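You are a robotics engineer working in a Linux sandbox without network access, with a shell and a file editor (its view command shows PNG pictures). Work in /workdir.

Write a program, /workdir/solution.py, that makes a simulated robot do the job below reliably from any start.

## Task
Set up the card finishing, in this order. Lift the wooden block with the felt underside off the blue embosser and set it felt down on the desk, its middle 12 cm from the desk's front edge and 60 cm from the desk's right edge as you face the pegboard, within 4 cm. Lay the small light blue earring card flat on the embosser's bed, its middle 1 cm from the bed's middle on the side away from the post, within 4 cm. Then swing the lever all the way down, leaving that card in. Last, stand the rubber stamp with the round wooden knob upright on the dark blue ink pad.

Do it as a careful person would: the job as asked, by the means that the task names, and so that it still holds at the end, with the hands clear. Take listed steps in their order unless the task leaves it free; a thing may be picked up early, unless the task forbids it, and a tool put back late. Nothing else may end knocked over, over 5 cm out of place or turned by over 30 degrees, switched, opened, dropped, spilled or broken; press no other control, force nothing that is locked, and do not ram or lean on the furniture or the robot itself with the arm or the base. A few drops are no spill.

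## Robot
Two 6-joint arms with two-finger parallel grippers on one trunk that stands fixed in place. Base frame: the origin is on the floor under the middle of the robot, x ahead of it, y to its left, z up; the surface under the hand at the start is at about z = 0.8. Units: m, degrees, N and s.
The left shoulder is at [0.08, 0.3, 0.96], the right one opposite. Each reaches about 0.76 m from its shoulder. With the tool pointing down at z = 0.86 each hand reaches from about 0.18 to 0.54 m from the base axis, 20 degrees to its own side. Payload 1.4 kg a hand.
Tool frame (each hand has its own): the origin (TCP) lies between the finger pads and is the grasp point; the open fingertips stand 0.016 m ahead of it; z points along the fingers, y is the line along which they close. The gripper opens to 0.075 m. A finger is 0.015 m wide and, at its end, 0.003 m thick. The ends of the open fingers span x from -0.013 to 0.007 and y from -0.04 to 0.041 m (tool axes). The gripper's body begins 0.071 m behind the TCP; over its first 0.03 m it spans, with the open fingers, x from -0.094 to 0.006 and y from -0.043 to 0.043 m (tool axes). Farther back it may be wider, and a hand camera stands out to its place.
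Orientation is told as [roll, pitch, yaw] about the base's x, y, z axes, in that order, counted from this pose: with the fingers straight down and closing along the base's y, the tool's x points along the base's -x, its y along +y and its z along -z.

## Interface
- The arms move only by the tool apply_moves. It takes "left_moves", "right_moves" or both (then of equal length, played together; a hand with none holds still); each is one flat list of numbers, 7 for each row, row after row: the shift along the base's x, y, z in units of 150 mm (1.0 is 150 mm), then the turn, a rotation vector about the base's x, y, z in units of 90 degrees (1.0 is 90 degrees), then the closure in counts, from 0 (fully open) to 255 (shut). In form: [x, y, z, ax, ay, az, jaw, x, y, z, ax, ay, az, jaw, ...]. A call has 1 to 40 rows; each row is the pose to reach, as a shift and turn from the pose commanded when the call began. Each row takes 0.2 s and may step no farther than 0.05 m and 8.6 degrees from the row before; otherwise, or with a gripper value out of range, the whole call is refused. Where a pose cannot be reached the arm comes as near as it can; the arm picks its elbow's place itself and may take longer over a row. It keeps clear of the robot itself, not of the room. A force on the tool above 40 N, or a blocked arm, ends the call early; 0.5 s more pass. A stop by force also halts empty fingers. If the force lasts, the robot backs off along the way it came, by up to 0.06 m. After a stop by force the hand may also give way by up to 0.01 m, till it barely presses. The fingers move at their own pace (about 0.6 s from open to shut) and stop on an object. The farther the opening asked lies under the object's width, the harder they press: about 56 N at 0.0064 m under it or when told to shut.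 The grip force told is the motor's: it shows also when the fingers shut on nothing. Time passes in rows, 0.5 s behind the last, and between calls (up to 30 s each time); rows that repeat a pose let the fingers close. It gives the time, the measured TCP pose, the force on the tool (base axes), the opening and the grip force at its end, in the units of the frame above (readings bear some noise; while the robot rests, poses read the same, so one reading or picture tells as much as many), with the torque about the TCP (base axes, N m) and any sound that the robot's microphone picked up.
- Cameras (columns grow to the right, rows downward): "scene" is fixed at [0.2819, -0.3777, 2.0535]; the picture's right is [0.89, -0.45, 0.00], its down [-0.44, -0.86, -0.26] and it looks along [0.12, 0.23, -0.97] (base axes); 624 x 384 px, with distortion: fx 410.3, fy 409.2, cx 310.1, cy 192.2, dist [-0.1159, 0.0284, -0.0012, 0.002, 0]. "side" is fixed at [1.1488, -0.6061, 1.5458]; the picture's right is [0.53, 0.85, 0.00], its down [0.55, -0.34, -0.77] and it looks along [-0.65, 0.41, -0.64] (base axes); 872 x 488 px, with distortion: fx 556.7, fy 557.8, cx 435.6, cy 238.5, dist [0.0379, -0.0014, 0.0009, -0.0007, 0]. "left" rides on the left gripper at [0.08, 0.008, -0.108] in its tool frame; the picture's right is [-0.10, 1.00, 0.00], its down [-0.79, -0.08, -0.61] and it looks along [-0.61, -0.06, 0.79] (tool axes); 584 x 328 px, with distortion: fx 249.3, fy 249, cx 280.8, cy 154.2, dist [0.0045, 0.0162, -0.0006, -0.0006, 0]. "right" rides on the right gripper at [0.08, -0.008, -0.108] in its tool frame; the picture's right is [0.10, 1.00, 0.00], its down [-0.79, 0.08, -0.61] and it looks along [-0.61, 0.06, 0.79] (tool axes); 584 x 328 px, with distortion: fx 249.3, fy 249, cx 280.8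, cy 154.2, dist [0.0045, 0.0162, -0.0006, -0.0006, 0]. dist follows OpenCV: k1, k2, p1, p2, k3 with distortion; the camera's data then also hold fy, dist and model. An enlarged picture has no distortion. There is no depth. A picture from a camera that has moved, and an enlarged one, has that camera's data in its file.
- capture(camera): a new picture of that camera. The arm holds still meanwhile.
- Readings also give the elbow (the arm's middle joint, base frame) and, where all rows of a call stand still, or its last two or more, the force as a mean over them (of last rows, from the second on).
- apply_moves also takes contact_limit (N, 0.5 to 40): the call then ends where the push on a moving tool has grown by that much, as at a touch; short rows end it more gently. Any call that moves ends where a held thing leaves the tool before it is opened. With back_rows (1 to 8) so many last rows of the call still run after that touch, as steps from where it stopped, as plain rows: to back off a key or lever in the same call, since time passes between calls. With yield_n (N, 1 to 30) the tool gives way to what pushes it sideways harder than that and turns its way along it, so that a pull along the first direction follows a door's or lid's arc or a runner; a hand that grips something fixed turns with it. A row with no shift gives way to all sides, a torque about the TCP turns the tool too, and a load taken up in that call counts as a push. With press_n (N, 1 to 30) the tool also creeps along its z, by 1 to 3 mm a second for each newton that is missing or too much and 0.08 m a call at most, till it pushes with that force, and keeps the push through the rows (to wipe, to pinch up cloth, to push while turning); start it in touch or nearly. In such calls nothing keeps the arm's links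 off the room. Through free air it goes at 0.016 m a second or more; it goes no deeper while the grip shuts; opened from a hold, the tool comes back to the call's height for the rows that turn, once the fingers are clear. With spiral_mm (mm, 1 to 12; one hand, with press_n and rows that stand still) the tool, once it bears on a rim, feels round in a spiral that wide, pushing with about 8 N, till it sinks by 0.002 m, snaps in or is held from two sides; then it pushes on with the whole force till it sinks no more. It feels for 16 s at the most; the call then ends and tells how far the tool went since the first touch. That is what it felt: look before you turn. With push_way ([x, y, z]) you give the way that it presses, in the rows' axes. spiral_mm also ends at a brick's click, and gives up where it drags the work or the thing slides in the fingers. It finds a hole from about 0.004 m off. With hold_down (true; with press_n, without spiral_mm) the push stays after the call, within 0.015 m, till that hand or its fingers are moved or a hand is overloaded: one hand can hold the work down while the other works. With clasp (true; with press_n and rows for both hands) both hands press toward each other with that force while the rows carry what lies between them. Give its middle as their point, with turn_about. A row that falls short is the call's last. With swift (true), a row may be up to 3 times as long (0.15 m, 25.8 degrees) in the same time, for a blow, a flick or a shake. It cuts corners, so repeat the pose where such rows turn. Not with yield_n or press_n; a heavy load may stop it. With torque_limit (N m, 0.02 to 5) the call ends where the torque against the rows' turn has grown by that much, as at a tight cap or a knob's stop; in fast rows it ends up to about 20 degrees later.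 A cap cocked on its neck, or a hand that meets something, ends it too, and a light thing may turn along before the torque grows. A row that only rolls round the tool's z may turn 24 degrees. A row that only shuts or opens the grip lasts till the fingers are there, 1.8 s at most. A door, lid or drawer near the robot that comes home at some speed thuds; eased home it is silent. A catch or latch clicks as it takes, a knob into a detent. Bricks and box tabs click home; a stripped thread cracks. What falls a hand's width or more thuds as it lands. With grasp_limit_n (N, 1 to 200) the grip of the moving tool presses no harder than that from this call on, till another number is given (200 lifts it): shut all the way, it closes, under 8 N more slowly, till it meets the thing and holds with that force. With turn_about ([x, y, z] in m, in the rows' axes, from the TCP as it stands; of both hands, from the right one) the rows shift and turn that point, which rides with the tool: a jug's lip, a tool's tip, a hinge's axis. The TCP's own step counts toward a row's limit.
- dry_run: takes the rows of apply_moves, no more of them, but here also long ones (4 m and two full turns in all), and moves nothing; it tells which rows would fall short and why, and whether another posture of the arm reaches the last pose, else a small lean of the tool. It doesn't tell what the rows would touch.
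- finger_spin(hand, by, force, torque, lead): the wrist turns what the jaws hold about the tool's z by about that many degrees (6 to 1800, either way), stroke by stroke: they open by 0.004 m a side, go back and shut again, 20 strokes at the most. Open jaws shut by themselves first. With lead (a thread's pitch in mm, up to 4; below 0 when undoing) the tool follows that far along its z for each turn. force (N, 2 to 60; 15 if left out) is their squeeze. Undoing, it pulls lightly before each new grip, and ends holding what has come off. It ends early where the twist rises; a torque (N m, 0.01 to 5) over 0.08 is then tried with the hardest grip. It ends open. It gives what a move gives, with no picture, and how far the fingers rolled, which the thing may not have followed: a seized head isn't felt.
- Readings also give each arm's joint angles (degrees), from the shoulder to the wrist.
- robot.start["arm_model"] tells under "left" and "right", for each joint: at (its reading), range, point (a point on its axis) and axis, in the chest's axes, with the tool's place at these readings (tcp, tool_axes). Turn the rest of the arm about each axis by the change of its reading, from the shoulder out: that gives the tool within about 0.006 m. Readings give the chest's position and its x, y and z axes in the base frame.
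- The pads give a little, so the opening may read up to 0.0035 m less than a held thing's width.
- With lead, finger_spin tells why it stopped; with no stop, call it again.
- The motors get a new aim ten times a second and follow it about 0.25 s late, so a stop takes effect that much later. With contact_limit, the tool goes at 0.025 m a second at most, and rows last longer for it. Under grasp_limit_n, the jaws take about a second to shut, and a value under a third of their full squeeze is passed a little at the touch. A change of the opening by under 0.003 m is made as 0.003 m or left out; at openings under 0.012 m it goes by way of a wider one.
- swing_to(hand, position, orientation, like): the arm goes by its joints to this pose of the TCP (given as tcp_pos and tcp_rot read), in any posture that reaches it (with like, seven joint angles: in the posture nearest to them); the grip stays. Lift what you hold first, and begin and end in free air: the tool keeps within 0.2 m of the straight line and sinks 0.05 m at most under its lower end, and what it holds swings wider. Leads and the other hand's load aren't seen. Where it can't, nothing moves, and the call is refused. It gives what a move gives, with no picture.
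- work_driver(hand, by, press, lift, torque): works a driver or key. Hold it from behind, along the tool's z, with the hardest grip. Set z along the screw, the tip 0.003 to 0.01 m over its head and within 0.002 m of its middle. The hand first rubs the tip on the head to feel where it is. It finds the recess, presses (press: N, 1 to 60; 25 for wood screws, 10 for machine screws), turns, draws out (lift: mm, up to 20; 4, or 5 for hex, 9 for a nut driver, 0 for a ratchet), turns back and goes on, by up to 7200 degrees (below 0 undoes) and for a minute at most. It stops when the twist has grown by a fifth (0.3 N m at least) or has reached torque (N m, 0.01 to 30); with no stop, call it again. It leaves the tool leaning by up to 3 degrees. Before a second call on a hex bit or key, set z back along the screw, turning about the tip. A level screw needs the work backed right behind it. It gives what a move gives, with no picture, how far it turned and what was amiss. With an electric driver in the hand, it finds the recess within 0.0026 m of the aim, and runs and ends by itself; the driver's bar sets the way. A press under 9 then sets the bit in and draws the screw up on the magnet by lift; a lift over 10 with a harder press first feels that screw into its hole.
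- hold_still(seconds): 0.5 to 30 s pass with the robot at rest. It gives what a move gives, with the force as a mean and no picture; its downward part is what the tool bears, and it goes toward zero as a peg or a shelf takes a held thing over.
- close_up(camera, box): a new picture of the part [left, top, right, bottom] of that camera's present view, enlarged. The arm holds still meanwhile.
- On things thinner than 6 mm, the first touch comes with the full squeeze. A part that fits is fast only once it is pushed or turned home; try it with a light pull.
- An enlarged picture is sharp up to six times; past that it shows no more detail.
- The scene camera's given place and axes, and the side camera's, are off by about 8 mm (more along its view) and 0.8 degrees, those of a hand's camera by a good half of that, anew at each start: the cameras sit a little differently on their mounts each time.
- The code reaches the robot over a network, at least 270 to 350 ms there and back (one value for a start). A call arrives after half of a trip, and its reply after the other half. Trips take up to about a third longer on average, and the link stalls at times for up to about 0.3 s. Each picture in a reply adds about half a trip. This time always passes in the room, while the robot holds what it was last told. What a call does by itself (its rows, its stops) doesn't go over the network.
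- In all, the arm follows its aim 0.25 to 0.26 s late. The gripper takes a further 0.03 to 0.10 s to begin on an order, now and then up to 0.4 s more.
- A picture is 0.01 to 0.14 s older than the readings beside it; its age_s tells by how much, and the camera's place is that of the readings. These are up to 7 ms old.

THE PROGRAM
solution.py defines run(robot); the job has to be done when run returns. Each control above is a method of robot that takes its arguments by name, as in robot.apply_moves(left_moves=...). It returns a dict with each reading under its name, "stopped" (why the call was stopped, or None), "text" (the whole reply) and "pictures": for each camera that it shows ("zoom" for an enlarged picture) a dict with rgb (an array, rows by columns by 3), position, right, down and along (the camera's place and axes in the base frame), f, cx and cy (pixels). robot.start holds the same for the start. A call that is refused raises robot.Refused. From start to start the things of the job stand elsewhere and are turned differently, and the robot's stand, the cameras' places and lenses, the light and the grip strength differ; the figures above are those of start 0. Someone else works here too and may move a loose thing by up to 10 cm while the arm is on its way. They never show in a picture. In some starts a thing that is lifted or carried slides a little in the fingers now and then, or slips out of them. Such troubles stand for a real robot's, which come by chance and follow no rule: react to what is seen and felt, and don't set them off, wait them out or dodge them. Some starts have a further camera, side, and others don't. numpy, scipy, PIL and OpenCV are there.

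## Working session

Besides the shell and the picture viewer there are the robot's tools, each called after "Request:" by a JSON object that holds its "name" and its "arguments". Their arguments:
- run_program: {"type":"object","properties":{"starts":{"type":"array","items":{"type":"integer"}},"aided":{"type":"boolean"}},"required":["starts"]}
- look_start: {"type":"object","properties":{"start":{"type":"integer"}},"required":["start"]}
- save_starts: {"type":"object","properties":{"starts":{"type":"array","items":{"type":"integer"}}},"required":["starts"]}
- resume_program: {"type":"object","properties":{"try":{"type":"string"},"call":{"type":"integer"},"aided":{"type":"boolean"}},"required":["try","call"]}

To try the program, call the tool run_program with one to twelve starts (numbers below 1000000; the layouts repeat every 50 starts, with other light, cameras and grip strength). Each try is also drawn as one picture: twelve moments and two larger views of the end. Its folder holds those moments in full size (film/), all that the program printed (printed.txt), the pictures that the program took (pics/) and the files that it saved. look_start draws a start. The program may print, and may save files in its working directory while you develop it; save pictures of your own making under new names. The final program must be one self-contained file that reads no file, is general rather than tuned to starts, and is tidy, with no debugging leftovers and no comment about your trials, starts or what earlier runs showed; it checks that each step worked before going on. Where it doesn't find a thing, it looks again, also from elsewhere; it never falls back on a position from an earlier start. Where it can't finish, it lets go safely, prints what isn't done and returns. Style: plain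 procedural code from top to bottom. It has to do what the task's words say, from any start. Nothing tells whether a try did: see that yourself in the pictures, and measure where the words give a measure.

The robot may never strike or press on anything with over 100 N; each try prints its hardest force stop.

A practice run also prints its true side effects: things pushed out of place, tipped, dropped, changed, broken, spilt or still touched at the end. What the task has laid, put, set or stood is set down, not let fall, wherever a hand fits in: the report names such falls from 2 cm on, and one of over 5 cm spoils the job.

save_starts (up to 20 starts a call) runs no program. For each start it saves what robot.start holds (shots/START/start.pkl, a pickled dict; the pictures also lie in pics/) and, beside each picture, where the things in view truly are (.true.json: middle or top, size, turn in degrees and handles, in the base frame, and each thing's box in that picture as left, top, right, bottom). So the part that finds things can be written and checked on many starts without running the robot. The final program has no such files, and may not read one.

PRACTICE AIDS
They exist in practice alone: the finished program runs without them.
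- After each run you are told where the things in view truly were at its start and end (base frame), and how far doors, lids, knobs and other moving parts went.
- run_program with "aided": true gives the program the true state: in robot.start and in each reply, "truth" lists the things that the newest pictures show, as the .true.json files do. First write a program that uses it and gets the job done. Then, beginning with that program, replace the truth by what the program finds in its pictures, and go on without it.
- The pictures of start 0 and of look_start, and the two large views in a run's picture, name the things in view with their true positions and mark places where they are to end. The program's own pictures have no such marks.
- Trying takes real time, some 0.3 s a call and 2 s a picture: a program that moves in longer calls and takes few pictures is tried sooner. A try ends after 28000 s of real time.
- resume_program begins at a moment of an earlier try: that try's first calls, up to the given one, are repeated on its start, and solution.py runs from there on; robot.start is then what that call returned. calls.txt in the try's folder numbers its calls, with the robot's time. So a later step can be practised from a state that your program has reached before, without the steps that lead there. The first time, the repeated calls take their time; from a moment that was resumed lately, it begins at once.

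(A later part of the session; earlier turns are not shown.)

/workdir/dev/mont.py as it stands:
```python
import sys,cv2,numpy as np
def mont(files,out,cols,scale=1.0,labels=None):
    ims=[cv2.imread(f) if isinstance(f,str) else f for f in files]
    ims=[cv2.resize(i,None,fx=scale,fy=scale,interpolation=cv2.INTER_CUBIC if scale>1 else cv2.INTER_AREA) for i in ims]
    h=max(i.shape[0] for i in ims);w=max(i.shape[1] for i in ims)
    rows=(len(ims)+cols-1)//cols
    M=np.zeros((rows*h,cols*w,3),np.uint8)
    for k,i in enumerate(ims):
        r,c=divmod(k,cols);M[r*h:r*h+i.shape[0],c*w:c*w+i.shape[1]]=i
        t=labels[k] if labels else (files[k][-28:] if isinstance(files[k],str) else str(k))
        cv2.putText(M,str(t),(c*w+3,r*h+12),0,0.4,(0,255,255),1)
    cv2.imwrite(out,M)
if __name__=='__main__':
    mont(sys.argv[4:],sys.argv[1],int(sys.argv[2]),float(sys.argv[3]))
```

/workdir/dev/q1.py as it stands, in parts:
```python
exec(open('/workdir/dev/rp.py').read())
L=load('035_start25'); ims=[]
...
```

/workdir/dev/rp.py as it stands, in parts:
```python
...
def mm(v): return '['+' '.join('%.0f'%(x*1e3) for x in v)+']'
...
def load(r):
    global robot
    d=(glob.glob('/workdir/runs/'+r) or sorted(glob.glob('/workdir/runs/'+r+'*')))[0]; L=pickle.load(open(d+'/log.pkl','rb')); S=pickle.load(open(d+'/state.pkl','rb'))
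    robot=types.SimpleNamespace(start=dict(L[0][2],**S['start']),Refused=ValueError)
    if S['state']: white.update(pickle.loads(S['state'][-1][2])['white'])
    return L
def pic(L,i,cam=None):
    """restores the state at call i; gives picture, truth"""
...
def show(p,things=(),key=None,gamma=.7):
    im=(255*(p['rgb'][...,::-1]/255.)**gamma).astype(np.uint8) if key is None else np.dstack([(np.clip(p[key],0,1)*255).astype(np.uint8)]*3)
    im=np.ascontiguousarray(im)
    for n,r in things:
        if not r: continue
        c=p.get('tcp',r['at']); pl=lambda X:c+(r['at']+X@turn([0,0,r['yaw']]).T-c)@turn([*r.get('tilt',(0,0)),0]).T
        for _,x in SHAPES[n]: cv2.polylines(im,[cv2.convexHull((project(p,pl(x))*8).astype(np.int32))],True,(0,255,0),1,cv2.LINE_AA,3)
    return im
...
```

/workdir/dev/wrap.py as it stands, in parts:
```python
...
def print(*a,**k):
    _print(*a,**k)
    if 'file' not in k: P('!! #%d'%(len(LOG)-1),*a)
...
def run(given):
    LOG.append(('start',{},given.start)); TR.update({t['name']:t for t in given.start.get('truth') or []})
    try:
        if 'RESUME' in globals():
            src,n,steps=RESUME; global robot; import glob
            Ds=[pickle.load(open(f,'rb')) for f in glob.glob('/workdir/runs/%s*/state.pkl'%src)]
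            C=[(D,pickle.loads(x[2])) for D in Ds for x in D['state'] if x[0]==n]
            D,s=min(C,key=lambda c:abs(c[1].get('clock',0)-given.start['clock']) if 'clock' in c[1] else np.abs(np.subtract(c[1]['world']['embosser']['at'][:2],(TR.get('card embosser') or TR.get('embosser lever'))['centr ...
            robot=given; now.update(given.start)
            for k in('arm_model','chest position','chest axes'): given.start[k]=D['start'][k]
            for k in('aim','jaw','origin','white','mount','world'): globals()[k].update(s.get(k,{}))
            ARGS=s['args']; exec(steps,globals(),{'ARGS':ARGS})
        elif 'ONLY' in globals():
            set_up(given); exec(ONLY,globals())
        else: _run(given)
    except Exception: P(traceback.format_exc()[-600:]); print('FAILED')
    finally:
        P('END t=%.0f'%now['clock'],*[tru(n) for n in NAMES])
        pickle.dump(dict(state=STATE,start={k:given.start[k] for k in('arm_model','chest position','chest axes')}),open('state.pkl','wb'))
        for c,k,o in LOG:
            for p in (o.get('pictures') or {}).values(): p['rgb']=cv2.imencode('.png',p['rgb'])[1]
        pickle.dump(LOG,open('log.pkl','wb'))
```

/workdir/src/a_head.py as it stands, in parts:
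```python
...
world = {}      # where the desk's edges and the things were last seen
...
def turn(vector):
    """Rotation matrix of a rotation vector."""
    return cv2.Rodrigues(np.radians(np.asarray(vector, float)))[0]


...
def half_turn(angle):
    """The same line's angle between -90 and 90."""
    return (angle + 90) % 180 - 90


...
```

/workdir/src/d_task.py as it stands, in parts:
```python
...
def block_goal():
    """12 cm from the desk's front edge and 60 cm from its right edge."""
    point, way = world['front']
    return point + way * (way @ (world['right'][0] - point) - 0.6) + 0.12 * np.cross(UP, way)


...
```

Request:
{"name": "run_program", "arguments": {"starts": [0,25,26,29,32,35,8,1], "aided": true}}

```text
start 0: the program ran to its end; ended at 635 s after 287 calls; force stops 0; side effects: none; picture: runs/037_start0/film.png
truly, at the start (base frame, m): felt wiping block middle [0.545, -0.045, 0.829], turned -90.0 degrees; desk front top [0.48, -0.05, 0.8], turned -90.0 degrees; earring card middle [0.431, -0.15, 0.8], turned -35.0 degrees; embosser bed top [0.56, 0.0, 0.812], turned -90.0 degrees; embosser lever middle [0.584, 0.0, 0.88], turned to -0.0 degrees (shut 0.0, open 45.0); rubber stamp middle [0.478, 0.204, 0.839], turned 108.0 degrees; ink pad middle [0.38, 0.093, 0.807], turned 147.0 degrees; blue jar lid middle [0.665, 0.315, 0.867], turned -90.0 degrees; blue bead jar middle [0.665, 0.315, 0.835], turned -90.0 degrees; red jar lid middle [0.665, 0.24, 0.867], turned -90.0 degrees; red bead jar middle [0.665, 0.24, 0.835], turned -90.0 degrees; white jar lid middle [0.665, 0.39, 0.867], turned -90.0 degrees; white bead jar middle [0.665, 0.39, 0.835], turned -90.0 degrees; bangle middle [0.67, 0.48, 0.803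], turned -90.0 degrees; card embosser middle [0.565, 0.0, 0.821], turned -90.0 degrees; wide shallow drawer middle [0.543, -0.039, 0.698], slid to 0.0 (shut 0.0, open 0.36)
truly, at the end (base frame, m): felt wiping block middle [0.467, -0.243, 0.817], turned -91.0 degrees; desk front top [0.48, -0.05, 0.8], turned -90.0 degrees; earring card middle [0.554, -0.002, 0.812], turned -15.0 degrees; embosser bed top [0.56, 0.0, 0.812], turned -90.0 degrees; embosser lever middle [0.584, 0.0, 0.88], turned to -0.0 degrees (shut 0.0, open 45.0); rubber stamp middle [0.391, 0.09, 0.854], turned 147.0 degrees; ink pad middle [0.38, 0.093, 0.807], turned 147.0 degrees
truly, parts that move: embosser lever turns from 0 (shut) to 45 (open) degrees: -0 at the start, -0 to 43.8 on the way, -0 at the end; wide shallow drawer slides from 0 (shut) to 360 (open) mm: 0 at the start, 0 to 0 on the way, 0 at the end; right top drawer slides from 0 (shut) to 360 (open) mm: 0 at the start, 0 to 0 on the way, 0 at the end; tare key slides from 0 (shut) to 2 (open) mm: -0 at the start, -0 to -0 on the way, -0 at the end; right middle drawer slides from 0 (shut) to 360 (open) mm: 0 at the start, 0 to 0 on the way, 0 at the end; counter zero key slides from 0 (shut) to 2 (open) mm: -0 at the start, -0 to -0 on the way, -0 at the end; mirror light key slides from 0 (shut) to 2 (open) mm: -0 at the start, -0 to -0 on the way, -0 at the end; counter plus key slides from 0 (shut) to 2 (open) mm: -0 at the start, -0 to -0 on the way, -0 at the end
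swing_lever: the fingertips find no seat on the handle
All done.

start 25: the program ran to its end; ended at 483 s after 207 calls; force stops 0; side effects: none; picture: runs/037_start25/film.png
truly, at the start (base frame, m): felt wiping block middle [0.545, -0.095, 0.829], turned -90.0 degrees; desk front top [0.48, -0.1, 0.8], turned -90.0 degrees; earring card middle [0.395, -0.168, 0.8], turned -124.0 degrees; embosser bed top [0.56, -0.05, 0.812], turned -90.0 degrees; embosser lever middle [0.584, -0.05, 0.88], turned to -0.0 degrees (shut 0.0, open 45.0); rubber stamp middle [0.551, 0.21, 0.839], turned -64.0 degrees; ink pad middle [0.439, 0.177, 0.807], turned 18.0 degrees; blue jar lid middle [0.665, 0.265, 0.867], turned -90.0 degrees; white jar lid middle [0.665, 0.34, 0.867], turned -90.0 degrees; blue bead jar middle [0.665, 0.265, 0.835], turned -90.0 degrees; white bead jar middle [0.665, 0.34, 0.835], turned -90.0 degrees; red jar lid middle [0.665, 0.19, 0.867], turned -90.0 degrees; red bead jar middle [0.665, 0.19, 0.835], turned -90.0 degrees; bangle middle [0.67, 0.43, 0.803], turned -90.0 degrees; card embosser middle [0.565, -0.05, 0.821], turned -90.0 degrees; wide shallow drawer middle [0.543, -0.089, 0.698], slid to 0.0 (shut 0.0, open 0.36)
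truly, at the end (base frame, m): felt wiping block middle [0.474, -0.284, 0.817], turned -90.0 degrees; desk front top [0.48, -0.1, 0.8], turned -90.0 degrees; earring card middle [0.574, -0.037, 0.812], turned -114.0 degrees; embosser bed top [0.578, -0.041, 0.812], turned -89.0 degrees; embosser lever middle [0.602, -0.04, 0.88], turned to -0.0 degrees (shut 0.0, open 45.0); rubber stamp middle [0.448, 0.181, 0.854], turned 17.0 degrees; ink pad middle [0.439, 0.177, 0.807], turned 18.0 degrees
truly, parts that move: embosser lever turns from 0 (shut) to 45 (open) degrees: -0 at the start, -0 to 43.3 on the way, -0 at the end; wide shallow drawer slides from 0 (shut) to 360 (open) mm: 0 at the start, 0 to 0 on the way, 0 at the end; tare key slides from 0 (shut) to 2 (open) mm: -0 at the start, -0 to -0 on the way, -0 at the end; right top drawer slides from 0 (shut) to 360 (open) mm: 0 at the start, 0 to 0 on the way, 0 at the end; right middle drawer slides from 0 (shut) to 360 (open) mm: 0 at the start, 0 to 0 on the way, 0 at the end; counter plus key slides from 0 (shut) to 2 (open) mm: -0 at the start, -0 to -0 on the way, -0 at the end; counter zero key slides from 0 (shut) to 2 (open) mm: -0 at the start, -0 to -0 on the way, -0 at the end; spray bottle trigger turns from 0 (shut) to 20 (open) degrees: -0 at the start, -0 to -0 on the way, -0 at the end
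lay_card: the fingertips did not land on the card
All done.

start 26: the program ran to its end; ended at 481 s after 204 calls; force stops 0; side effects: none; picture: runs/037_start26/film.png
truly, at the start (base frame, m): felt wiping block middle [0.545, -0.095, 0.829], turned -90.0 degrees; desk front top [0.48, -0.1, 0.8], turned -90.0 degrees; earring card middle [0.525, -0.209, 0.8], turned 83.0 degrees; embosser bed top [0.56, -0.05, 0.812], turned -90.0 degrees; embosser lever middle [0.584, -0.05, 0.88], turned to -0.0 degrees (shut 0.0, open 45.0); rubber stamp middle [0.554, 0.238, 0.839], turned -59.0 degrees; ink pad middle [0.414, 0.198, 0.807], turned -26.0 degrees; blue jar lid middle [0.665, 0.265, 0.867], turned -90.0 degrees; white jar lid middle [0.665, 0.34, 0.867], turned -90.0 degrees; blue bead jar middle [0.665, 0.265, 0.835], turned -90.0 degrees; white bead jar middle [0.665, 0.34, 0.835], turned -90.0 degrees; red jar lid middle [0.665, 0.19, 0.867], turned -90.0 degrees; red bead jar middle [0.665, 0.19, 0.835], turned -90.0 degrees; card embosser middle [0.565, -0.05, 0.821], turned -90.0 degrees; bangle middle [0.67, 0.43, 0.803], turned -90.0 degrees; wide shallow drawer middle [0.543, -0.089, 0.698], slid to 0.0 (shut 0.0, open 0.36)
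truly, at the end (base frame, m): felt wiping block middle [0.454, -0.295, 0.817], turned -93.0 degrees; desk front top [0.48, -0.1, 0.8], turned -90.0 degrees; earring card middle [0.547, -0.046, 0.812], turned 102.0 degrees; embosser bed top [0.56, -0.05, 0.812], turned -90.0 degrees; embosser lever middle [0.584, -0.05, 0.88], turned to -0.0 degrees (shut 0.0, open 45.0); rubber stamp middle [0.425, 0.193, 0.854], turned -25.0 degrees; ink pad middle [0.415, 0.198, 0.807], turned -26.0 degrees
truly, parts that move: embosser lever turns from 0 (shut) to 45 (open) degrees: -0 at the start, -0 to 43.7 on the way, -0 at the end; wide shallow drawer slides from 0 (shut) to 360 (open) mm: 0 at the start, 0 to 0 on the way, 0 at the end; right top drawer slides from 0 (shut) to 360 (open) mm: 0 at the start, 0 to 0 on the way, 0 at the end; tare key slides from 0 (shut) to 2 (open) mm: -0 at the start, -0 to -0 on the way, -0 at the end; right middle drawer slides from 0 (shut) to 360 (open) mm: 0 at the start, 0 to 0 on the way, 0 at the end; counter plus key slides from 0 (shut) to 2 (open) mm: -0 at the start, -0 to -0 on the way, -0 at the end; counter zero key slides from 0 (shut) to 2 (open) mm: -0 at the start, -0 to -0 on the way, -0 at the end; spray bottle trigger turns from 0 (shut) to 20 (open) degrees: -0 at the start, -0 to -0 on the way, -0 at the end
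stand_stamp: stopped in row 10 (left hand): the held thing left the tool; the commanded pose is now the measured one
All done.

start 29: the program ran to its end; ended at 559 s after 231 calls; force stops 0; side effects: none; picture: runs/037_start29/film.png
truly, at the start (base frame, m): felt wiping block middle [0.545, -0.045, 0.829], turned -90.0 degrees; desk front top [0.48, -0.05, 0.8], turned -90.0 degrees; earring card middle [0.398, -0.146, 0.8], turned 69.0 degrees; embosser bed top [0.56, 0.0, 0.812], turned -90.0 degrees; embosser lever middle [0.584, 0.0, 0.88], turned to -0.0 degrees (shut 0.0, open 45.0); rubber stamp middle [0.542, 0.282, 0.839], turned 16.0 degrees; ink pad middle [0.402, 0.045, 0.807], turned -97.0 degrees; blue jar lid middle [0.665, 0.315, 0.867], turned -90.0 degrees; red jar lid middle [0.665, 0.24, 0.867], turned -90.0 degrees; blue bead jar middle [0.665, 0.315, 0.835], turned -90.0 degrees; red bead jar middle [0.665, 0.24, 0.835], turned -90.0 degrees; white jar lid middle [0.665, 0.39, 0.867], turned -90.0 degrees; white bead jar middle [0.665, 0.39, 0.835], turned -90.0 degrees; bangle middle [0.67, 0.48, 0.803], turned -90.0 degrees; card embosser middle [0.565, 0.0, 0.821], turned -90.0 degrees; wide shallow drawer middle [0.543, -0.039, 0.698], slid to 0.0 (shut 0.0, open 0.36)
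truly, at the end (base frame, m): felt wiping block middle [0.455, -0.237, 0.817], turned -90.0 degrees; desk front top [0.48, -0.05, 0.8], turned -90.0 degrees; earring card middle [0.55, 0.002, 0.812], turned 90.0 degrees; embosser lever middle [0.584, 0.0, 0.88], turned to -0.0 degrees (shut 0.0, open 45.0); rubber stamp middle [0.409, 0.042, 0.854], turned 83.0 degrees; ink pad middle [0.402, 0.045, 0.807], turned -97.0 degrees
truly, parts that move: embosser lever turns from 0 (shut) to 45 (open) degrees: -0 at the start, -0 to 43.8 on the way, -0 at the end; wide shallow drawer slides from 0 (shut) to 360 (open) mm: 0 at the start, 0 to 0 on the way, 0 at the end; right top drawer slides from 0 (shut) to 360 (open) mm: 0 at the start, 0 to 0 on the way, 0 at the end; tare key slides from 0 (shut) to 2 (open) mm: -0 at the start, -0 to -0 on the way, -0 at the end; counter plus key slides from 0 (shut) to 2 (open) mm: -0 at the start, -0 to -0 on the way, -0 at the end; counter zero key slides from 0 (shut) to 2 (open) mm: -0 at the start, -0 to -0 on the way, -0 at the end; right middle drawer slides from 0 (shut) to 360 (open) mm: 0 at the start, 0 to 0 on the way, 0 at the end; mirror light key slides from 0 (shut) to 2 (open) mm: -0 at the start, -0 to -0 on the way, -0 at the end
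lay_card: no sight of the card
stand_stamp: the stamp does not stand on the pad
All done.

start 32: the program ran to its end; ended at 449 s after 190 calls; force stops 0; side effects: none; picture: runs/037_start32/film.png
truly, at the start (base frame, m): felt wiping block middle [0.545, -0.045, 0.829], turned -90.0 degrees; desk front top [0.48, -0.05, 0.8], turned -90.0 degrees; earring card middle [0.45, -0.014, 0.8], turned -44.0 degrees; embosser bed top [0.56, 0.0, 0.812], turned -90.0 degrees; embosser lever middle [0.584, 0.0, 0.88], turned to -0.0 degrees (shut 0.0, open 45.0); rubber stamp middle [0.539, 0.123, 0.839], turned -179.0 degrees; ink pad middle [0.46, 0.232, 0.807], turned 129.0 degrees; blue jar lid middle [0.665, 0.315, 0.867], turned -90.0 degrees; blue bead jar middle [0.665, 0.315, 0.835], turned -90.0 degrees; red jar lid middle [0.665, 0.24, 0.867], turned -90.0 degrees; red bead jar middle [0.665, 0.24, 0.835], turned -90.0 degrees; white jar lid middle [0.665, 0.39, 0.867], turned -90.0 degrees; white bead jar middle [0.665, 0.39, 0.835], turned -90.0 degrees; bangle middle [0.67, 0.48, 0.803], turned -90.0 degrees; wide shallow drawer middle [0.543, -0.039, 0.698], slid to 0.0 (shut 0.0, open 0.36); card embosser middle [0.565, 0.0, 0.821], turned -90.0 degrees
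truly, at the end (base frame, m): felt wiping block middle [0.461, -0.243, 0.817], turned -89.0 degrees; desk front top [0.48, -0.05, 0.8], turned -90.0 degrees; earring card middle [0.547, 0.003, 0.812], turned -27.0 degrees; embosser bed top [0.56, 0.0, 0.812], turned -90.0 degrees; embosser lever middle [0.584, 0.0, 0.88], turned to -0.0 degrees (shut 0.0, open 45.0); rubber stamp middle [0.47, 0.224, 0.854], turned 125.0 degrees; ink pad middle [0.46, 0.232, 0.807], turned 129.0 degrees
truly, parts that move: embosser lever turns from 0 (shut) to 45 (open) degrees: -0 at the start, -0 to 45 on the way, -0 at the end; wide shallow drawer slides from 0 (shut) to 360 (open) mm: 0 at the start, 0 to 0 on the way, 0 at the end; right top drawer slides from 0 (shut) to 360 (open) mm: 0 at the start, 0 to 0 on the way, 0 at the end; tare key slides from 0 (shut) to 2 (open) mm: -0 at the start, -0 to -0 on the way, -0 at the end; right middle drawer slides from 0 (shut) to 360 (open) mm: 0 at the start, 0 to 0 on the way, 0 at the end; counter zero key slides from 0 (shut) to 2 (open) mm: -0 at the start, -0 to -0 on the way, -0 at the end; counter plus key slides from 0 (shut) to 2 (open) mm: -0 at the start, -0 to -0 on the way, -0 at the end; mirror light key slides from 0 (shut) to 2 (open) mm: -0 at the start, -0 to -0 on the way, -0 at the end
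All done.

start 35: the program ran to its end; ended at 558 s after 233 calls; force stops 0; side effects: none; picture: runs/037_start35/film.png
truly, at the start (base frame, m): felt wiping block middle [0.545, 0.005, 0.829], turned -90.0 degrees; desk front top [0.48, 0.0, 0.8], turned -90.0 degrees; earring card middle [0.605, -0.11, 0.8], turned -74.0 degrees; embosser bed top [0.56, 0.05, 0.812], turned -90.0 degrees; embosser lever middle [0.584, 0.05, 0.88], turned to -0.0 degrees (shut 0.0, open 45.0); rubber stamp middle [0.514, 0.169, 0.839], turned 45.0 degrees; ink pad middle [0.386, 0.275, 0.807], turned -44.0 degrees; red jar lid middle [0.665, 0.29, 0.867], turned -90.0 degrees; red bead jar middle [0.665, 0.29, 0.835], turned -90.0 degrees; blue jar lid middle [0.665, 0.365, 0.867], turned -90.0 degrees; blue bead jar middle [0.665, 0.365, 0.835], turned -90.0 degrees; white jar lid middle [0.665, 0.44, 0.867], turned -90.0 degrees; white bead jar middle [0.665, 0.44, 0.835], turned -90.0 degrees; card embosser middle [0.565, 0.05, 0.821], turned -90.0 degrees; index card middle [0.665, -0.47, 0.801], turned -90.0 degrees; bangle middle [0.67, 0.53, 0.803], turned -90.0 degrees
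truly, at the end (base frame, m): felt wiping block middle [0.454, -0.199, 0.817], turned -109.0 degrees; desk front top [0.48, 0.0, 0.8], turned -90.0 degrees; earring card middle [0.543, 0.05, 0.812], turned -50.0 degrees; embosser bed top [0.56, 0.05, 0.812], turned -90.0 degrees; embosser lever middle [0.584, 0.05, 0.88], turned to -0.0 degrees (shut 0.0, open 45.0); rubber stamp middle [0.399, 0.278, 0.854], turned 134.0 degrees; ink pad middle [0.386, 0.275, 0.807], turned -44.0 degrees
truly, parts that move: embosser lever turns from 0 (shut) to 45 (open) degrees: -0 at the start, -0 to 43.8 on the way, -0 at the end; right top drawer slides from 0 (shut) to 360 (open) mm: 0 at the start, 0 to 0 on the way, 0 at the end; wide shallow drawer slides from 0 (shut) to 360 (open) mm: 0 at the start, 0 to 0 on the way, 0 at the end; tare key slides from 0 (shut) to 2 (open) mm: -0 at the start, -0 to -0 on the way, -0 at the end; counter plus key slides from 0 (shut) to 2 (open) mm: -0 at the start, -0 to -0 on the way, -0 at the end; right middle drawer slides from 0 (shut) to 360 (open) mm: 0 at the start, 0 to 0 on the way, 0 at the end; counter zero key slides from 0 (shut) to 2 (open) mm: -0 at the start, -0 to -0 on the way, -0 at the end; mirror light key slides from 0 (shut) to 2 (open) mm: -0 at the start, -0 to -0 on the way, -0 at the end
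lay_card: stopped in row 2 (right hand): the arm was blocked (hand on something outside); the commanded pose is now the measured one
All done.

start 8: the program ran to its end; ended at 432 s after 180 calls; force stops 0; side effects: none; picture: runs/037_start8/film.png
truly, at the start (base frame, m): felt wiping block middle [0.545, -0.095, 0.829], turned -90.0 degrees; desk front top [0.48, -0.1, 0.8], turned -90.0 degrees; earring card middle [0.432, -0.2, 0.8], turned -142.0 degrees; embosser bed top [0.56, -0.05, 0.812], turned -90.0 degrees; embosser lever middle [0.584, -0.05, 0.88], turned to -0.0 degrees (shut 0.0, open 45.0); rubber stamp middle [0.542, 0.149, 0.839], turned -165.0 degrees; ink pad middle [0.374, 0.089, 0.807], turned -58.0 degrees; blue jar lid middle [0.665, 0.265, 0.867], turned -90.0 degrees; white jar lid middle [0.665, 0.34, 0.867], turned -90.0 degrees; blue bead jar middle [0.665, 0.265, 0.835], turned -90.0 degrees; white bead jar middle [0.665, 0.34, 0.835], turned -90.0 degrees; red jar lid middle [0.665, 0.19, 0.867], turned -90.0 degrees; red bead jar middle [0.665, 0.19, 0.835], turned -90.0 degrees; card embosser middle [0.565, -0.05, 0.821], turned -90.0 degrees; bangle middle [0.67, 0.43, 0.803], turned -90.0 degrees; wide shallow drawer middle [0.543, -0.089, 0.698], slid to 0.0 (shut 0.0, open 0.36)
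truly, at the end (base frame, m): felt wiping block middle [0.432, -0.3, 0.817], turned -102.0 degrees; desk front top [0.48, -0.1, 0.8], turned -90.0 degrees; earring card middle [0.543, -0.049, 0.812], turned -140.0 degrees; embosser bed top [0.56, -0.05, 0.812], turned -90.0 degrees; embosser lever middle [0.584, -0.05, 0.88], turned to -0.0 degrees (shut 0.0, open 45.0); rubber stamp middle [0.377, 0.083, 0.854], turned 121.0 degrees; ink pad middle [0.374, 0.089, 0.807], turned -58.0 degrees
truly, parts that move: embosser lever turns from 0 (shut) to 45 (open) degrees: -0 at the start, -0 to 43.8 on the way, -0 at the end; wide shallow drawer slides from 0 (shut) to 360 (open) mm: 0 at the start, 0 to 0 on the way, 0 at the end; right top drawer slides from 0 (shut) to 360 (open) mm: 0 at the start, 0 to 0 on the way, 0 at the end; tare key slides from 0 (shut) to 2 (open) mm: -0 at the start, -0 to -0 on the way, -0 at the end; counter plus key slides from 0 (shut) to 2 (open) mm: -0 at the start, -0 to -0 on the way, -0 at the end; right middle drawer slides from 0 (shut) to 360 (open) mm: 0 at the start, 0 to 0 on the way, 0 at the end; counter zero key slides from 0 (shut) to 2 (open) mm: -0 at the start, -0 to -0 on the way, -0 at the end; mirror light key slides from 0 (shut) to 2 (open) mm: -0 at the start, -0 to -0 on the way, -0 at the end
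All done.

start 1: the program ran to its end; ended at 610 s after 263 calls; force stops 0; side effects: none; picture: runs/037_start1/film.png
truly, at the start (base frame, m): felt wiping block middle [0.495, -0.045, 0.829], turned -90.0 degrees; desk front top [0.43, -0.05, 0.8], turned -90.0 degrees; earring card middle [0.378, -0.147, 0.8], turned 137.0 degrees; embosser bed top [0.51, 0.0, 0.812], turned -90.0 degrees; embosser lever middle [0.534, 0.0, 0.88], turned to -0.0 degrees (shut 0.0, open 45.0); rubber stamp middle [0.538, 0.29, 0.839], turned 129.0 degrees; ink pad middle [0.371, 0.124, 0.807], turned -175.0 degrees; blue jar lid middle [0.615, 0.315, 0.867], turned -90.0 degrees; blue bead jar middle [0.615, 0.315, 0.835], turned -90.0 degrees; red jar lid middle [0.615, 0.24, 0.867], turned -90.0 degrees; red bead jar middle [0.615, 0.24, 0.835], turned -90.0 degrees; white jar lid middle [0.615, 0.39, 0.867], turned -90.0 degrees; white bead jar middle [0.615, 0.39, 0.835], turned -90.0 degrees; bangle middle [0.62, 0.48, 0.803], turned -90.0 degrees; index card middle [0.615, -0.52, 0.801], turned -90.0 degrees; card embosser middle [0.515, 0.0, 0.821], turned -90.0 degrees
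truly, at the end (base frame, m): felt wiping block middle [0.4, -0.242, 0.817], turned -90.0 degrees; desk front top [0.43, -0.05, 0.8], turned -90.0 degrees; earring card middle [0.498, 0.002, 0.812], turned 151.0 degrees; embosser bed top [0.51, 0.0, 0.812], turned -90.0 degrees; embosser lever middle [0.534, 0.0, 0.88], turned to -0.0 degrees (shut 0.0, open 45.0); rubber stamp middle [0.385, 0.123, 0.854], turned -176.0 degrees; ink pad middle [0.371, 0.124, 0.807], turned -175.0 degrees
truly, parts that move: embosser lever turns from 0 (shut) to 45 (open) degrees: -0 at the start, -0 to 43.9 on the way, -0 at the end; tare key slides from 0 (shut) to 2 (open) mm: -0 at the start, -0 to -0 on the way, -0 at the end; wide shallow drawer slides from 0 (shut) to 360 (open) mm: 0 at the start, 0 to 0 on the way, 0 at the end; right top drawer slides from 0 (shut) to 360 (open) mm: 0 at the start, 0 to 0 on the way, 0 at the end; counter plus key slides from 0 (shut) to 2 (open) mm: -0 at the start, -0 to -0 on the way, -0 at the end; counter zero key slides from 0 (shut) to 2 (open) mm: -0 at the start, -0 to -0 on the way, -0 at the end; right middle drawer slides from 0 (shut) to 360 (open) mm: 0 at the start, 0 to 0 on the way, 0 at the end; mirror light key slides from 0 (shut) to 2 (open) mm: -0 at the start, -0 to -0 on the way, -0 at the end
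move_block: stopped in row 12 (right hand): the held thing left the tool; the commanded pose is now the measured one
All done.
```

```bash
cd /workdir; for s in 0 32 25 1; do echo "#### $s"; grep -E "push|STOPPED|!!" runs/037_start$s/log.txt | cut -c1-140; done
```

```text
#### 0
   push [560 -3 933] ang 0.8 slid 0.2 | #157 true -0.0 [616 0] F [1 1 7] dq [3 3 2] g 7.6 0
   push [561 -2 936] ang -0.6 slid 0.4 | #158 true -0.0 [616 0] F [-6 -2 -2] dq [-2  1  0] g 7.6 0
   push [569 -4 926] ang 0.2 slid -2.3 | #170 true -0.0 [616 0] F [-1  0  5] dq [2 5 2] g 7.6 0
   push [573 -2 927] ang -1.3 slid -2.6 | #171 true -0.0 [616 0] F [0 0 0] dq [1 0 0] g 7.6 0
   push [560 -5 933] ang 1.1 slid 0.5 | #181 true -0.0 [616 0] F [ 8  2 11] dq [3 3 2] g 7.6 0
   push [561 -3 936] ang -0.8 slid 0.7 | #182 true -0.0 [616 0] F [-3 -1 -1] dq [ 1 -1  0] g 7.6 0
   push [572 -4 922] ang -0.0 slid -5.0 | #196 true -0.0 [616 0] F [6 3 7] dq [1 6 2] g 7.3 0
   push [574 -4 925] ang -1.0 slid -0.7 | #197 true -0.0 [616 0] F [8 2 1] dq [-1  1  0] g 7.6 0
   push [559 -5 932] ang 1.4 slid 0.3 | #208 true -0.0 [616 0] F [-4 -2  7] dq [3 3 2] g 7.6 0
   push [561 -4 936] ang -1.0 slid 1.0 | #209 true -0.0 [616 0] F [-2  0 -1] dq [0 0 0] g 7.6 0
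!! #212 swing_lever: the fingertips find no seat on the handle
   push [555 -7 928] ang 3.9 slid -1.1 | #230 true -0.0 [616 0] F [0 0 8] dq [2 3 2] g 7.9 0
   push [557 -5 935] ang -2.2 slid 3.6 | #231 true -0.0 [616 0] F [3 1 1] dq [ 1 -1  0] g 7.6 0
   push [571 -3 924] ang 0.3 slid -3.9 | #242 true -0.0 [616 0] F [0 0 6] dq [0 6 2] g 7.3 0
   push [574 -2 926] ang -1.3 slid -1.1 | #243 true -0.0 [616 0] F [-3 -1 -2] dq [0 0 0] g 7.6 0
   push [554 -7 928] ang 3.4 slid -1.4 | #256 true -0.0 [616 0] F [-4 -2  6] dq [1 4 2] g 7.9 1
   push [556 -7 931] ang -0.8 slid 0.3 | #257 true -0.0 [616 0] F [2 2 1] dq [-1  0  0] g 7.6 0
   push [496 -10 852] ang 41.5 slid 2.8 | #258 true 43.8 [616 0] F [-4 -3 26] dq [4 2 3] g 7.6 0
   push [496 -11 849] ang 42.7 slid 2.3 | #259 true 43.8 [616 0] F [ 0  0 28] dq [5 2 3] g 7.9 0
#260 STOPPED stopped in row 4 (right hand): the arm was blocked (hand on something outside); the commanded pose is now the measured one
!! #287 All done.
#### 32
   push [551 -2 941] ang 3.9 slid -3.5 | #158 true -0.0 [616 0] F [-5 -2  4] dq [1 4 2] g 9.2 1
   push [552 1 949] ang -1.6 slid 4.7 | #159 true -0.0 [616 0] F [-4 -2 -1] dq [ 0  0 -1] g 9.0 0
   push [496 -1 866] ang 42.5 slid -1.1 | #160 true 40.9 [616 0] F [-5 -2 23] dq [5 4 3] g 8.7 1
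   push [495 -2 860] ang 44.8 slid -0.9 | #161 true 43.4 [616 0] F [-2  0 25] dq [4 5 3] g 9.0 1
   push [493 -2 855] ang 47.0 slid -0.4 | #162 true 45.0 [616 0] F [ 0  0 26] dq [4 6 4] g 9.0 1
#163 STOPPED stopped in row 4 (right hand): the arm was blocked (hand on something outside); the commanded pose is now the measured one
!! #190 All done.
#### 25
!! #88 lay_card: the fingertips did not land on the card
   push [566 -40 947] ang -0.2 slid -4.6 | #166 true -0.0 [616 -50] F [-8 -2  2] dq [1 6 2] g 7.2 0
   push [569 -38 953] ang -2.1 slid 1.5 | #167 true -0.0 [616 -50] F [14  4  3] dq [ 1 -1  0] g 7.6 0
   push [554 -47 946] ang 1.6 slid -2.3 | #177 true -0.0 [616 -50] F [-7 -1  3] dq [1 4 3] g 8.0 2
   push [556 -45 955] ang -2.2 slid 5.6 | #178 true -0.0 [616 -50] F [7 2 2] dq [0 0 0] g 7.6 0
   push [517 -38 864] ang 42.7 slid -16.5 | #179 true 43.3 [629 -41] F [-16  -9  18] dq [3 7 3] g 7.6 0
   push [517 -38 863] ang 42.8 slid -16.5 | #180 true 43.3 [629 -41] F [-17 -10  19] dq [4 7 4] g 7.6 0
   push [563 -42 961] ang -6.2 slid 7.2 | #181 true -0.0 [634 -40] F [11  4  2] dq [1 0 0] g 7.6 0
!! #207 All done.
#### 1
#31 STOPPED stopped in row 12 (right hand): the held thing left the tool; the commanded pose is now the measured one
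!! #31 move_block: stopped in row 12 (right hand): the held thing left the tool; the commanded pose is now the measured one
   push [499 6 935] ang 1.3 slid -0.6 | #228 true -0.0 [566 0] F [5 2 9] dq [0 4 3] g 8.5 4
#229 STOPPED stopped in row 6 (right hand): the held thing left the tool; the commanded pose is now the measured one
   push [445 4 867] ang 40.5 slid 3.6 | #230 true 39.5 [566 0] F [ 0 -1 26] dq [4 0 7] g 7.7 0
   push [444 3 861] ang 43.3 slid 3.8 | #231 true 42.2 [566 0] F [-6 -2 25] dq [4 1 7] g 7.5 0
   push [442 4 857] ang 45.2 slid 4.4 | #232 true 43.8 [566 0] F [ 0  0 26] dq [5 1 8] g 7.5 0
   push [441 3 853] ang 46.6 slid 4.9 | #233 true 43.9 [566 0] F [ 1  1 28] dq [5 1 8] g 7.5 0
#234 STOPPED stopped in row 4 (right hand): the arm was blocked (hand on something outside); the commanded pose is now the measured one
!! #263 All done.
```

```bash
cd /workdir; for s in 0 26 29 35; do echo "#### $s"; sed -n '/== stand_stamp/,/== move_block/p' runs/037_start$s/log.txt | grep -vE "scene sees|travel" | cut -c1-140; done
```

```text
#### 0
== stand_stamp #262 t=573
 #266 grip 0.055 -> 0.0551 0.0 stamp[478 204 839] y108 t0
 #269 left sees stamp [475 207 804] y-74 tilt -0 2 a0.91 v0.98 err [-3 3 4] yaw -2
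 #270 move [469 213 912] err [-1 1 -2] 0  
 #271 left sees stamp [474 211 805] y-73 tilt -1 1 a0.96 v1.00 err [-4 7 5] yaw -1
 #272 move [474 211 866] err [-2 -0 -2] 0 * 
 #273 grip 0.000 -> 0.0304 27.3 stamp[478 204 839] y108 t0
 #274 move [472 211 889] err [-1 0 -3] 0  stamp[477 205 864] y108 t1
 #275 move [375 84 889] err [-0 -0 -1] 0 * stamp[386 81 865] y148 t2
 #276 left sees stamp [380 85 825] y-33 tilt -2 -1 a0.93 v0.65 err [-6 4 1] yaw -1
 #276 left sees pad [383 95 793] y-36 tilt -1 4 a0.94 v0.78 err [3 2 -7] yaw -3
 #278 move [379 94 888] err [-2 1 -1] 0 * stamp[386 92 863] y148 t2
 #279 move [379 94 861] err [3 -1 15] 1  stamp[391 91 854] y148 t2
 #281 grip 0.055 -> 0.0551 0.1 stamp[391 90 854] y147 t0
 #282 move [374 94 926] err [-1 -1 -1] 0  
 #283 left sees stamp [385 92 817] y-35 tilt -1 2 a0.98 v1.00 err [-6 2 2] yaw -2
 #283 left sees pad [378 90 792] y-36 tilt 1 1 a0.68 v0.64 err [-2 -3 -8] yaw -3
== move_block #283 t=624
#### 26
== stand_stamp #157 t=371
 #161 grip 0.055 -> 0.055 0.0 stamp[554 238 839] y-59 t0
 #164 left sees stamp [543 245 803] y-58 tilt 1 1 a0.97 v0.98 err [-11 7 3] yaw 1
 #165 move [530 251 909] err [-1 -1 2] 0  
 #166 left sees stamp [541 245 802] y-58 tilt 1 -0 a0.94 v1.00 err [-13 7 2] yaw 1
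 #167 move [541 245 863] err [-2 -0 0] 0 * 
 #168 grip 0.000 -> 0.0253 30.8 stamp[556 235 839] y-61 t0
 #169 move [539 245 891] err [-4 1 -9] 1  stamp[551 236 857] y-61 t1
 #170 move [406 201 891] err [-3 0 -0] 0 * stamp[424 199 868] y-28 t2
 #171 left sees stamp [416 203 827] y-26 tilt 2 1 a0.97 v0.54 err [-8 4 -1] yaw 2
 #171 left sees pad [417 202 789] y-27 tilt 2 4 a0.98 v0.73 err [3 4 -11] yaw -1
 #172 move [405 200 891] err [-2 0 -1] 0 * stamp[424 198 867] y-28 t2
 #173 move [405 200 857] err [1 0 19] 1  stamp[428 198 854] y-24 t0
#174 STOPPED stopped in row 10 (left hand): the held thing left the tool; the commanded pose is now the measured one
!! #174 stand_stamp: stopped in row 10 (left hand): the held thing left the tool; the commanded pose is now the measured one
== let_go #174 t=416
== stand_stamp #177 t=421
 #182 grip 0.055 -> 0.0552 0.1 stamp[435 199 854] y-25 t0
 #185 left sees stamp [433 204 813] y-26 tilt 2 4 a0.98 v1.00 err [-2 5 -2] yaw -1
 #186 move [425 206 922] err [-2 -0 -2] 0  
 #187 left sees stamp [429 205 815] y-26 tilt 2 3 a0.99 v1.00 err [-6 6 -0] yaw -1
 #188 left sees stamp [429 205 815] y-26 tilt 1 3 a0.98 v1.00 err [-6 6 -0] yaw -1
 #188 left sees pad [404 208 791] y-26 tilt -0 -1 a0.70 v0.47 err [-11 10 -9] yaw -0
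 #189 move [429 205 876] err [-1 1 -2] 0 * 
 #190 grip 0.000 -> 0.0301 31.7 stamp[435 200 854] y-25 t1
 #191 move [428 207 885] err [-0 -0 -1] 0  stamp[435 200 866] y-25 t1
 #192 move [407 206 885] err [-1 -1 -1] 0 * stamp[414 199 867] y-25 t1
 #193 left sees stamp [407 206 826] y-27 tilt 0 1 a1.00 v0.64 err [-7 7 -1] yaw -2
 #193 left sees pad [418 201 789] y-27 tilt 2 4 a1.00 v0.84 err [3 3 -11] yaw -1
 #195 move [417 200 885] err [0 1 0] 0 * stamp[425 194 866] y-25 t1
 #196 move [417 200 853] err [0 1 18] 1  stamp[425 194 854] y-25 t1
 #198 grip 0.055 -> 0.0552 0.1 stamp[425 193 854] y-25 t0
 #199 move [410 204 921] err [-0 -1 1] 0  
 #200 left sees stamp [421 200 813] y-26 tilt 2 3 a1.00 v1.00 err [-4 7 -2] yaw -1
 #200 left sees pad [413 206 787] y-28 tilt 0 2 a1.00 v0.56 err [-2 8 -13] yaw -2
== move_block #200 t=471
#### 29
== stand_stamp #185 t=443
 #189 grip 0.055 -> 0.0551 0.0 stamp[542 282 839] y16 t0
 #192 left sees stamp [552 283 809] y16 tilt -3 -5 a0.98 v1.00 err [10 1 9] yaw 0
 #193 move [543 295 916] err [1 0 3] 0  
 #194 left sees stamp [546 291 810] y17 tilt -3 -7 a0.94 v1.00 err [4 9 10] yaw 1
 #196 move [546 291 871] err [-1 -1 0] 0 * 
 #197 grip 0.000 -> 0.0304 28.7 stamp[544 284 840] y16 t0
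 #198 move [546 290 903] err [-0 1 1] 0  stamp[544 284 869] y16 t0
 #199 move [391 45 903] err [-1 -0 4] 1 * stamp[403 70 871] y81 t12
 #200 left sees stamp [389 45 842] y81 tilt 4 -8 a1.00 v0.69 err [-14 -25 15] yaw 0
 #200 left sees pad [406 23 806] y83 tilt -5 1 a0.98 v0.78 err [4 -22 6] yaw 0
 #201 move [401 26 903] err [1 -0 -1] 0 * stamp[407 44 865] y82 t9
 #202 left sees stamp [399 26 839] y83 tilt -4 1 a0.99 v0.68 err [-9 -18 16] yaw 1
 #202 left sees pad [406 22 804] y-96 tilt -2 -1 a1.00 v0.66 err [4 -23 4] yaw 1
 #203 move [409 22 902] err [0 -1 -1] 0 * stamp[415 40 864] y83 t9
 #204 move [409 22 872] err [-1 -1 18] 1  stamp[414 41 856] y83 t9
 #206 grip 0.055 -> 0.0555 0.0 stamp[409 42 854] y83 t0
 #207 move [401 25 942] err [-0 -0 2] 0  
 #208 left sees stamp [399 24 829] y84 tilt -6 -6 a0.89 v1.00 err [-10 -18 14] yaw 1
 #208 left sees pad [414 20 807] y83 tilt -3 2 a0.90 v0.78 err [12 -25 7] yaw 0
!! #208 stand_stamp: the stamp does not stand on the pad
== let_go #208 t=500
 #210 grip 0.075 -> 0.0749 0.0 
== stand_stamp #211 t=504
 #217 right sees pad [407 50 796] y81 tilt -0 1 a1.00 v0.67 err [5 5 -4] yaw -2
 #220 grip 0.055 -> 0.0551 0.0 stamp[409 42 854] y83 t0
 #223 left sees stamp [404 22 818] y85 tilt -4 -4 a0.93 v1.00 err [-5 -20 3] yaw 2
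 #224 move [398 27 926] err [2 -1 1] 1  
 #225 left sees stamp [399 25 823] y84 tilt -6 -4 a0.89 v1.00 err [-10 -17 8] yaw 1
 #226 left sees stamp [399 25 824] y84 tilt -6 -5 a0.90 v1.00 err [-10 -17 9] yaw 1
 #226 left sees pad [407 15 797] y84 tilt -3 0 a0.91 v0.69 err [5 -30 -3] yaw 1
== move_block #226 t=544
#### 35
== stand_stamp #208 t=495
 #212 grip 0.055 -> 0.0546 0.0 stamp[514 169 839] y45 t0
 #215 left sees stamp [510 179 804] y47 tilt 3 6 a0.90 v1.00 err [-4 10 4] yaw 2
 #216 move [505 186 912] err [-1 -1 -2] 0  
 #217 left sees stamp [509 181 803] y47 tilt 2 5 a0.93 v1.00 err [-5 12 3] yaw 2
 #218 move [509 181 864] err [-2 1 0] 0 * 
 #219 grip 0.000 -> 0.03 28.7 stamp[513 168 839] y46 t0
 #220 move [506 181 889] err [-1 1 -3] 1  stamp[511 168 863] y46 t1
 #221 move [372 279 889] err [1 -1 -2] 0 * stamp[383 280 867] y133 t7
 #222 left sees stamp [372 278 826] y-46 tilt -3 -2 a0.99 v0.69 err [-11 -2 2] yaw 1
 #222 left sees pad [384 280 789] y-44 tilt 0 3 a0.91 v0.67 err [-2 5 -11] yaw 0
 #224 move [384 280 887] err [2 -0 1] 1 * stamp[397 282 868] y133 t7
 #225 move [384 280 855] err [6 -5 16] 2  stamp[399 278 854] y134 t0
 #227 grip 0.055 -> 0.0549 0.1 stamp[399 278 854] y134 t0
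 #228 move [384 270 920] err [1 0 1] 0  
 #229 left sees stamp [391 275 814] y-46 tilt 2 4 a0.95 v1.00 err [-8 -3 -1] yaw -0
 #229 left sees pad [381 280 788] y-44 tilt -0 2 a0.98 v0.70 err [-5 5 -12] yaw 0
== move_block #229 t=549
```

```bash
cd /workdir; cat > dev/acc.py <<'E'
# end accuracy per run against the truth
exec(open('/workdir/dev/rp.py').read())
import re
for d in sorted(sum([glob.glob('/workdir/runs/%s*'%a) for a in sys.argv[1:]],[])):
    try: L=load(d.split('/')[-1])
    except Exception as e: continue
    T0={t['name']:t for t in L[0][2].get('truth') or []}; T={}
    for n,k,o in L: T.update({t['name']:t for t in o.get('truth') or []})
    if not T0: continue
    T0={**T,**T0}
    top=T0['desk front']['top']; goal=np.array([top[0]-.02,top[1]-.2])
    W=[k['world'] for n,k,o in L if 'world' in k][-1]; world.clear(); world.update(W)
    try: eg=block_goal()[:2]-goal
    except Exception: eg=np.zeros(2)
    fb=[r for n,k,o in L for nm,r,_ in k.get('found',[]) if nm=='block' and r and k.get('camera')=='scene']
    b=np.array(T['felt wiping block']['centre'][:2]); bed=np.array(T['embosser bed']['top'][:2]); c=np.array(T['earring card']['centre'][:2])
    pad=T['ink pad']; st=T['rubber stamp']; so=(np.r_[np.subtract(st['centre'],pad['centre'])[:2],0])@turn([0,0,pad['yaw']])
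    lev=max(t['now'] for n,k,o in L for t in o.get('truth') or [] if t['name']=='embosser lever')
    print(d.split('/')[-1].ljust(13),'block',mm(b-goal).ljust(9),'goal est',mm(eg).ljust(9),'seen off',mm(fb[-1]['at'][:2]-goal-eg).ljust(9),'| card',mm(c-bed+[.01,0]).ljust(9),'emb',mm(bed-T0['embosser bed']['top'][:2]).ljust(8),'lev %.1f'%lev,'| stamp',mm(so[:2]).ljust(9),'dyaw %.0f'%half_turn(st['yaw']-pad['yaw']),'z %.0f'%(st['centre'][2]*1e3),'t %.0f'%L[-1][2]['clock'])
E
python3 dev/acc.py 031 033 037 2>&1 | tail -30; sed -n '/== move_block/,/== lay_card/p' runs/037_start8/log.txt | grep -E "block" | cut -c1-140 | head -30
```

```text
Traceback (most recent call last):
  File "/workdir/dev/acc.py", line 19, in <module>
    print(d.split('/')[-1].ljust(13),'block',mm(b-goal).ljust(9),'goal est',mm(eg).ljust(9),'seen off',mm(fb[-1]['at'][:2]-goal-eg).ljust(9),'| card',mm(c-bed+[.01,0]).ljust(9),'emb',mm(bed-T0['embosser bed']['top'][:2]).ljust(8),'lev %.1f'%lev,'| stamp',mm(so[:2]).ljust(9),'dyaw %.0f'%half_turn(st['yaw']-pad['yaw']),'z %.0f'%(st['centre'][2]*1e3),'t %.0f'%L[-1][2]['clock'])
                                                                                                                                                                                                                                                                                                                                                                       ~~~~~~~~^^^^^^^^^
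KeyError: 'clock'
== move_block #15 t=39
 #21 grip 0.065 -> 0.0651 0.0 block[545 -95 829] y-90 t0
 #25 right sees block [544 -91 810] y-87 tilt -0 -2 a0.94 v1.00 err [-1 4 -2] yaw 3
 #27 right sees block [545 -90 809] y-87 tilt -0 -2 a0.81 v1.00 err [0 5 -3] yaw 3
 #29 grip 0.000 -> 0.0396 30.3 block[540 -95 830] y-91 t3
 #30 move [544 -96 858] err [0 -0 1] 0 * block[540 -95 857] y-90 t3
 #31 move [452 -301 858] err [-2 -0 -1] 0  block[447 -300 856] y-90 t2
 #32 move [452 -301 846] err [-1 1 -3] 0 * block[448 -300 842] y-91 t2
 #33 move [452 -301 812] err [-1 0 6] 0  block[448 -300 818] y-90 t2
 #34 move [452 -301 802] err [0 1 15] 1  block[448 -300 818] y-91 t2
 #36 grip 0.065 -> 0.0653 0.1 block[449 -300 817] y-91 t0
 #42 scene sees block NONE
== move_block #82 t=195
 #86 scene sees block NONE
 #135 scene sees block NONE
 #157 scene sees block NONE
== move_block #176 t=421
 #179 scene sees block NONE
 #180 scene sees block NONE
END t=431 card[543 -49 812] y-140 t0 block[432 -300 817] y-102 t0 pad[374 89 807] y-58 t0 stamp[377 83 854] y121 t0 embosser[565 -50 821] y-
```

```bash
cd /workdir; cat > dev/q1.py <<'E'
exec(open('/workdir/dev/rp.py').read())
ims=[]
for r,i in (('037_start26',193),('037_start35',222),('037_start0',283),('037_start29',202)):
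    L=load(r); p,T=pic(L,i); f=L[i][1]['found']
    ims.append(cv2.resize(show(p,[(n,r) for n,r,_ in f if n=='pad'])[:170,140:440],None,fx=2,fy=2,interpolation=cv2.INTER_CUBIC))
print(T['ink pad'])
cv2.imwrite('dev/m1.png',np.vstack([np.hstack(ims[:2]),np.hstack(ims[2:])]))
E
python3 dev/q1.py
```

```text
{'name': 'ink pad', 'centre': [0.402, 0.045, 0.807], 'size': [0.085, 0.06, 0.015], 'yaw': -97.0, 'tilt': 0, 'foot_top_z': [0.8, 0.815]}
```

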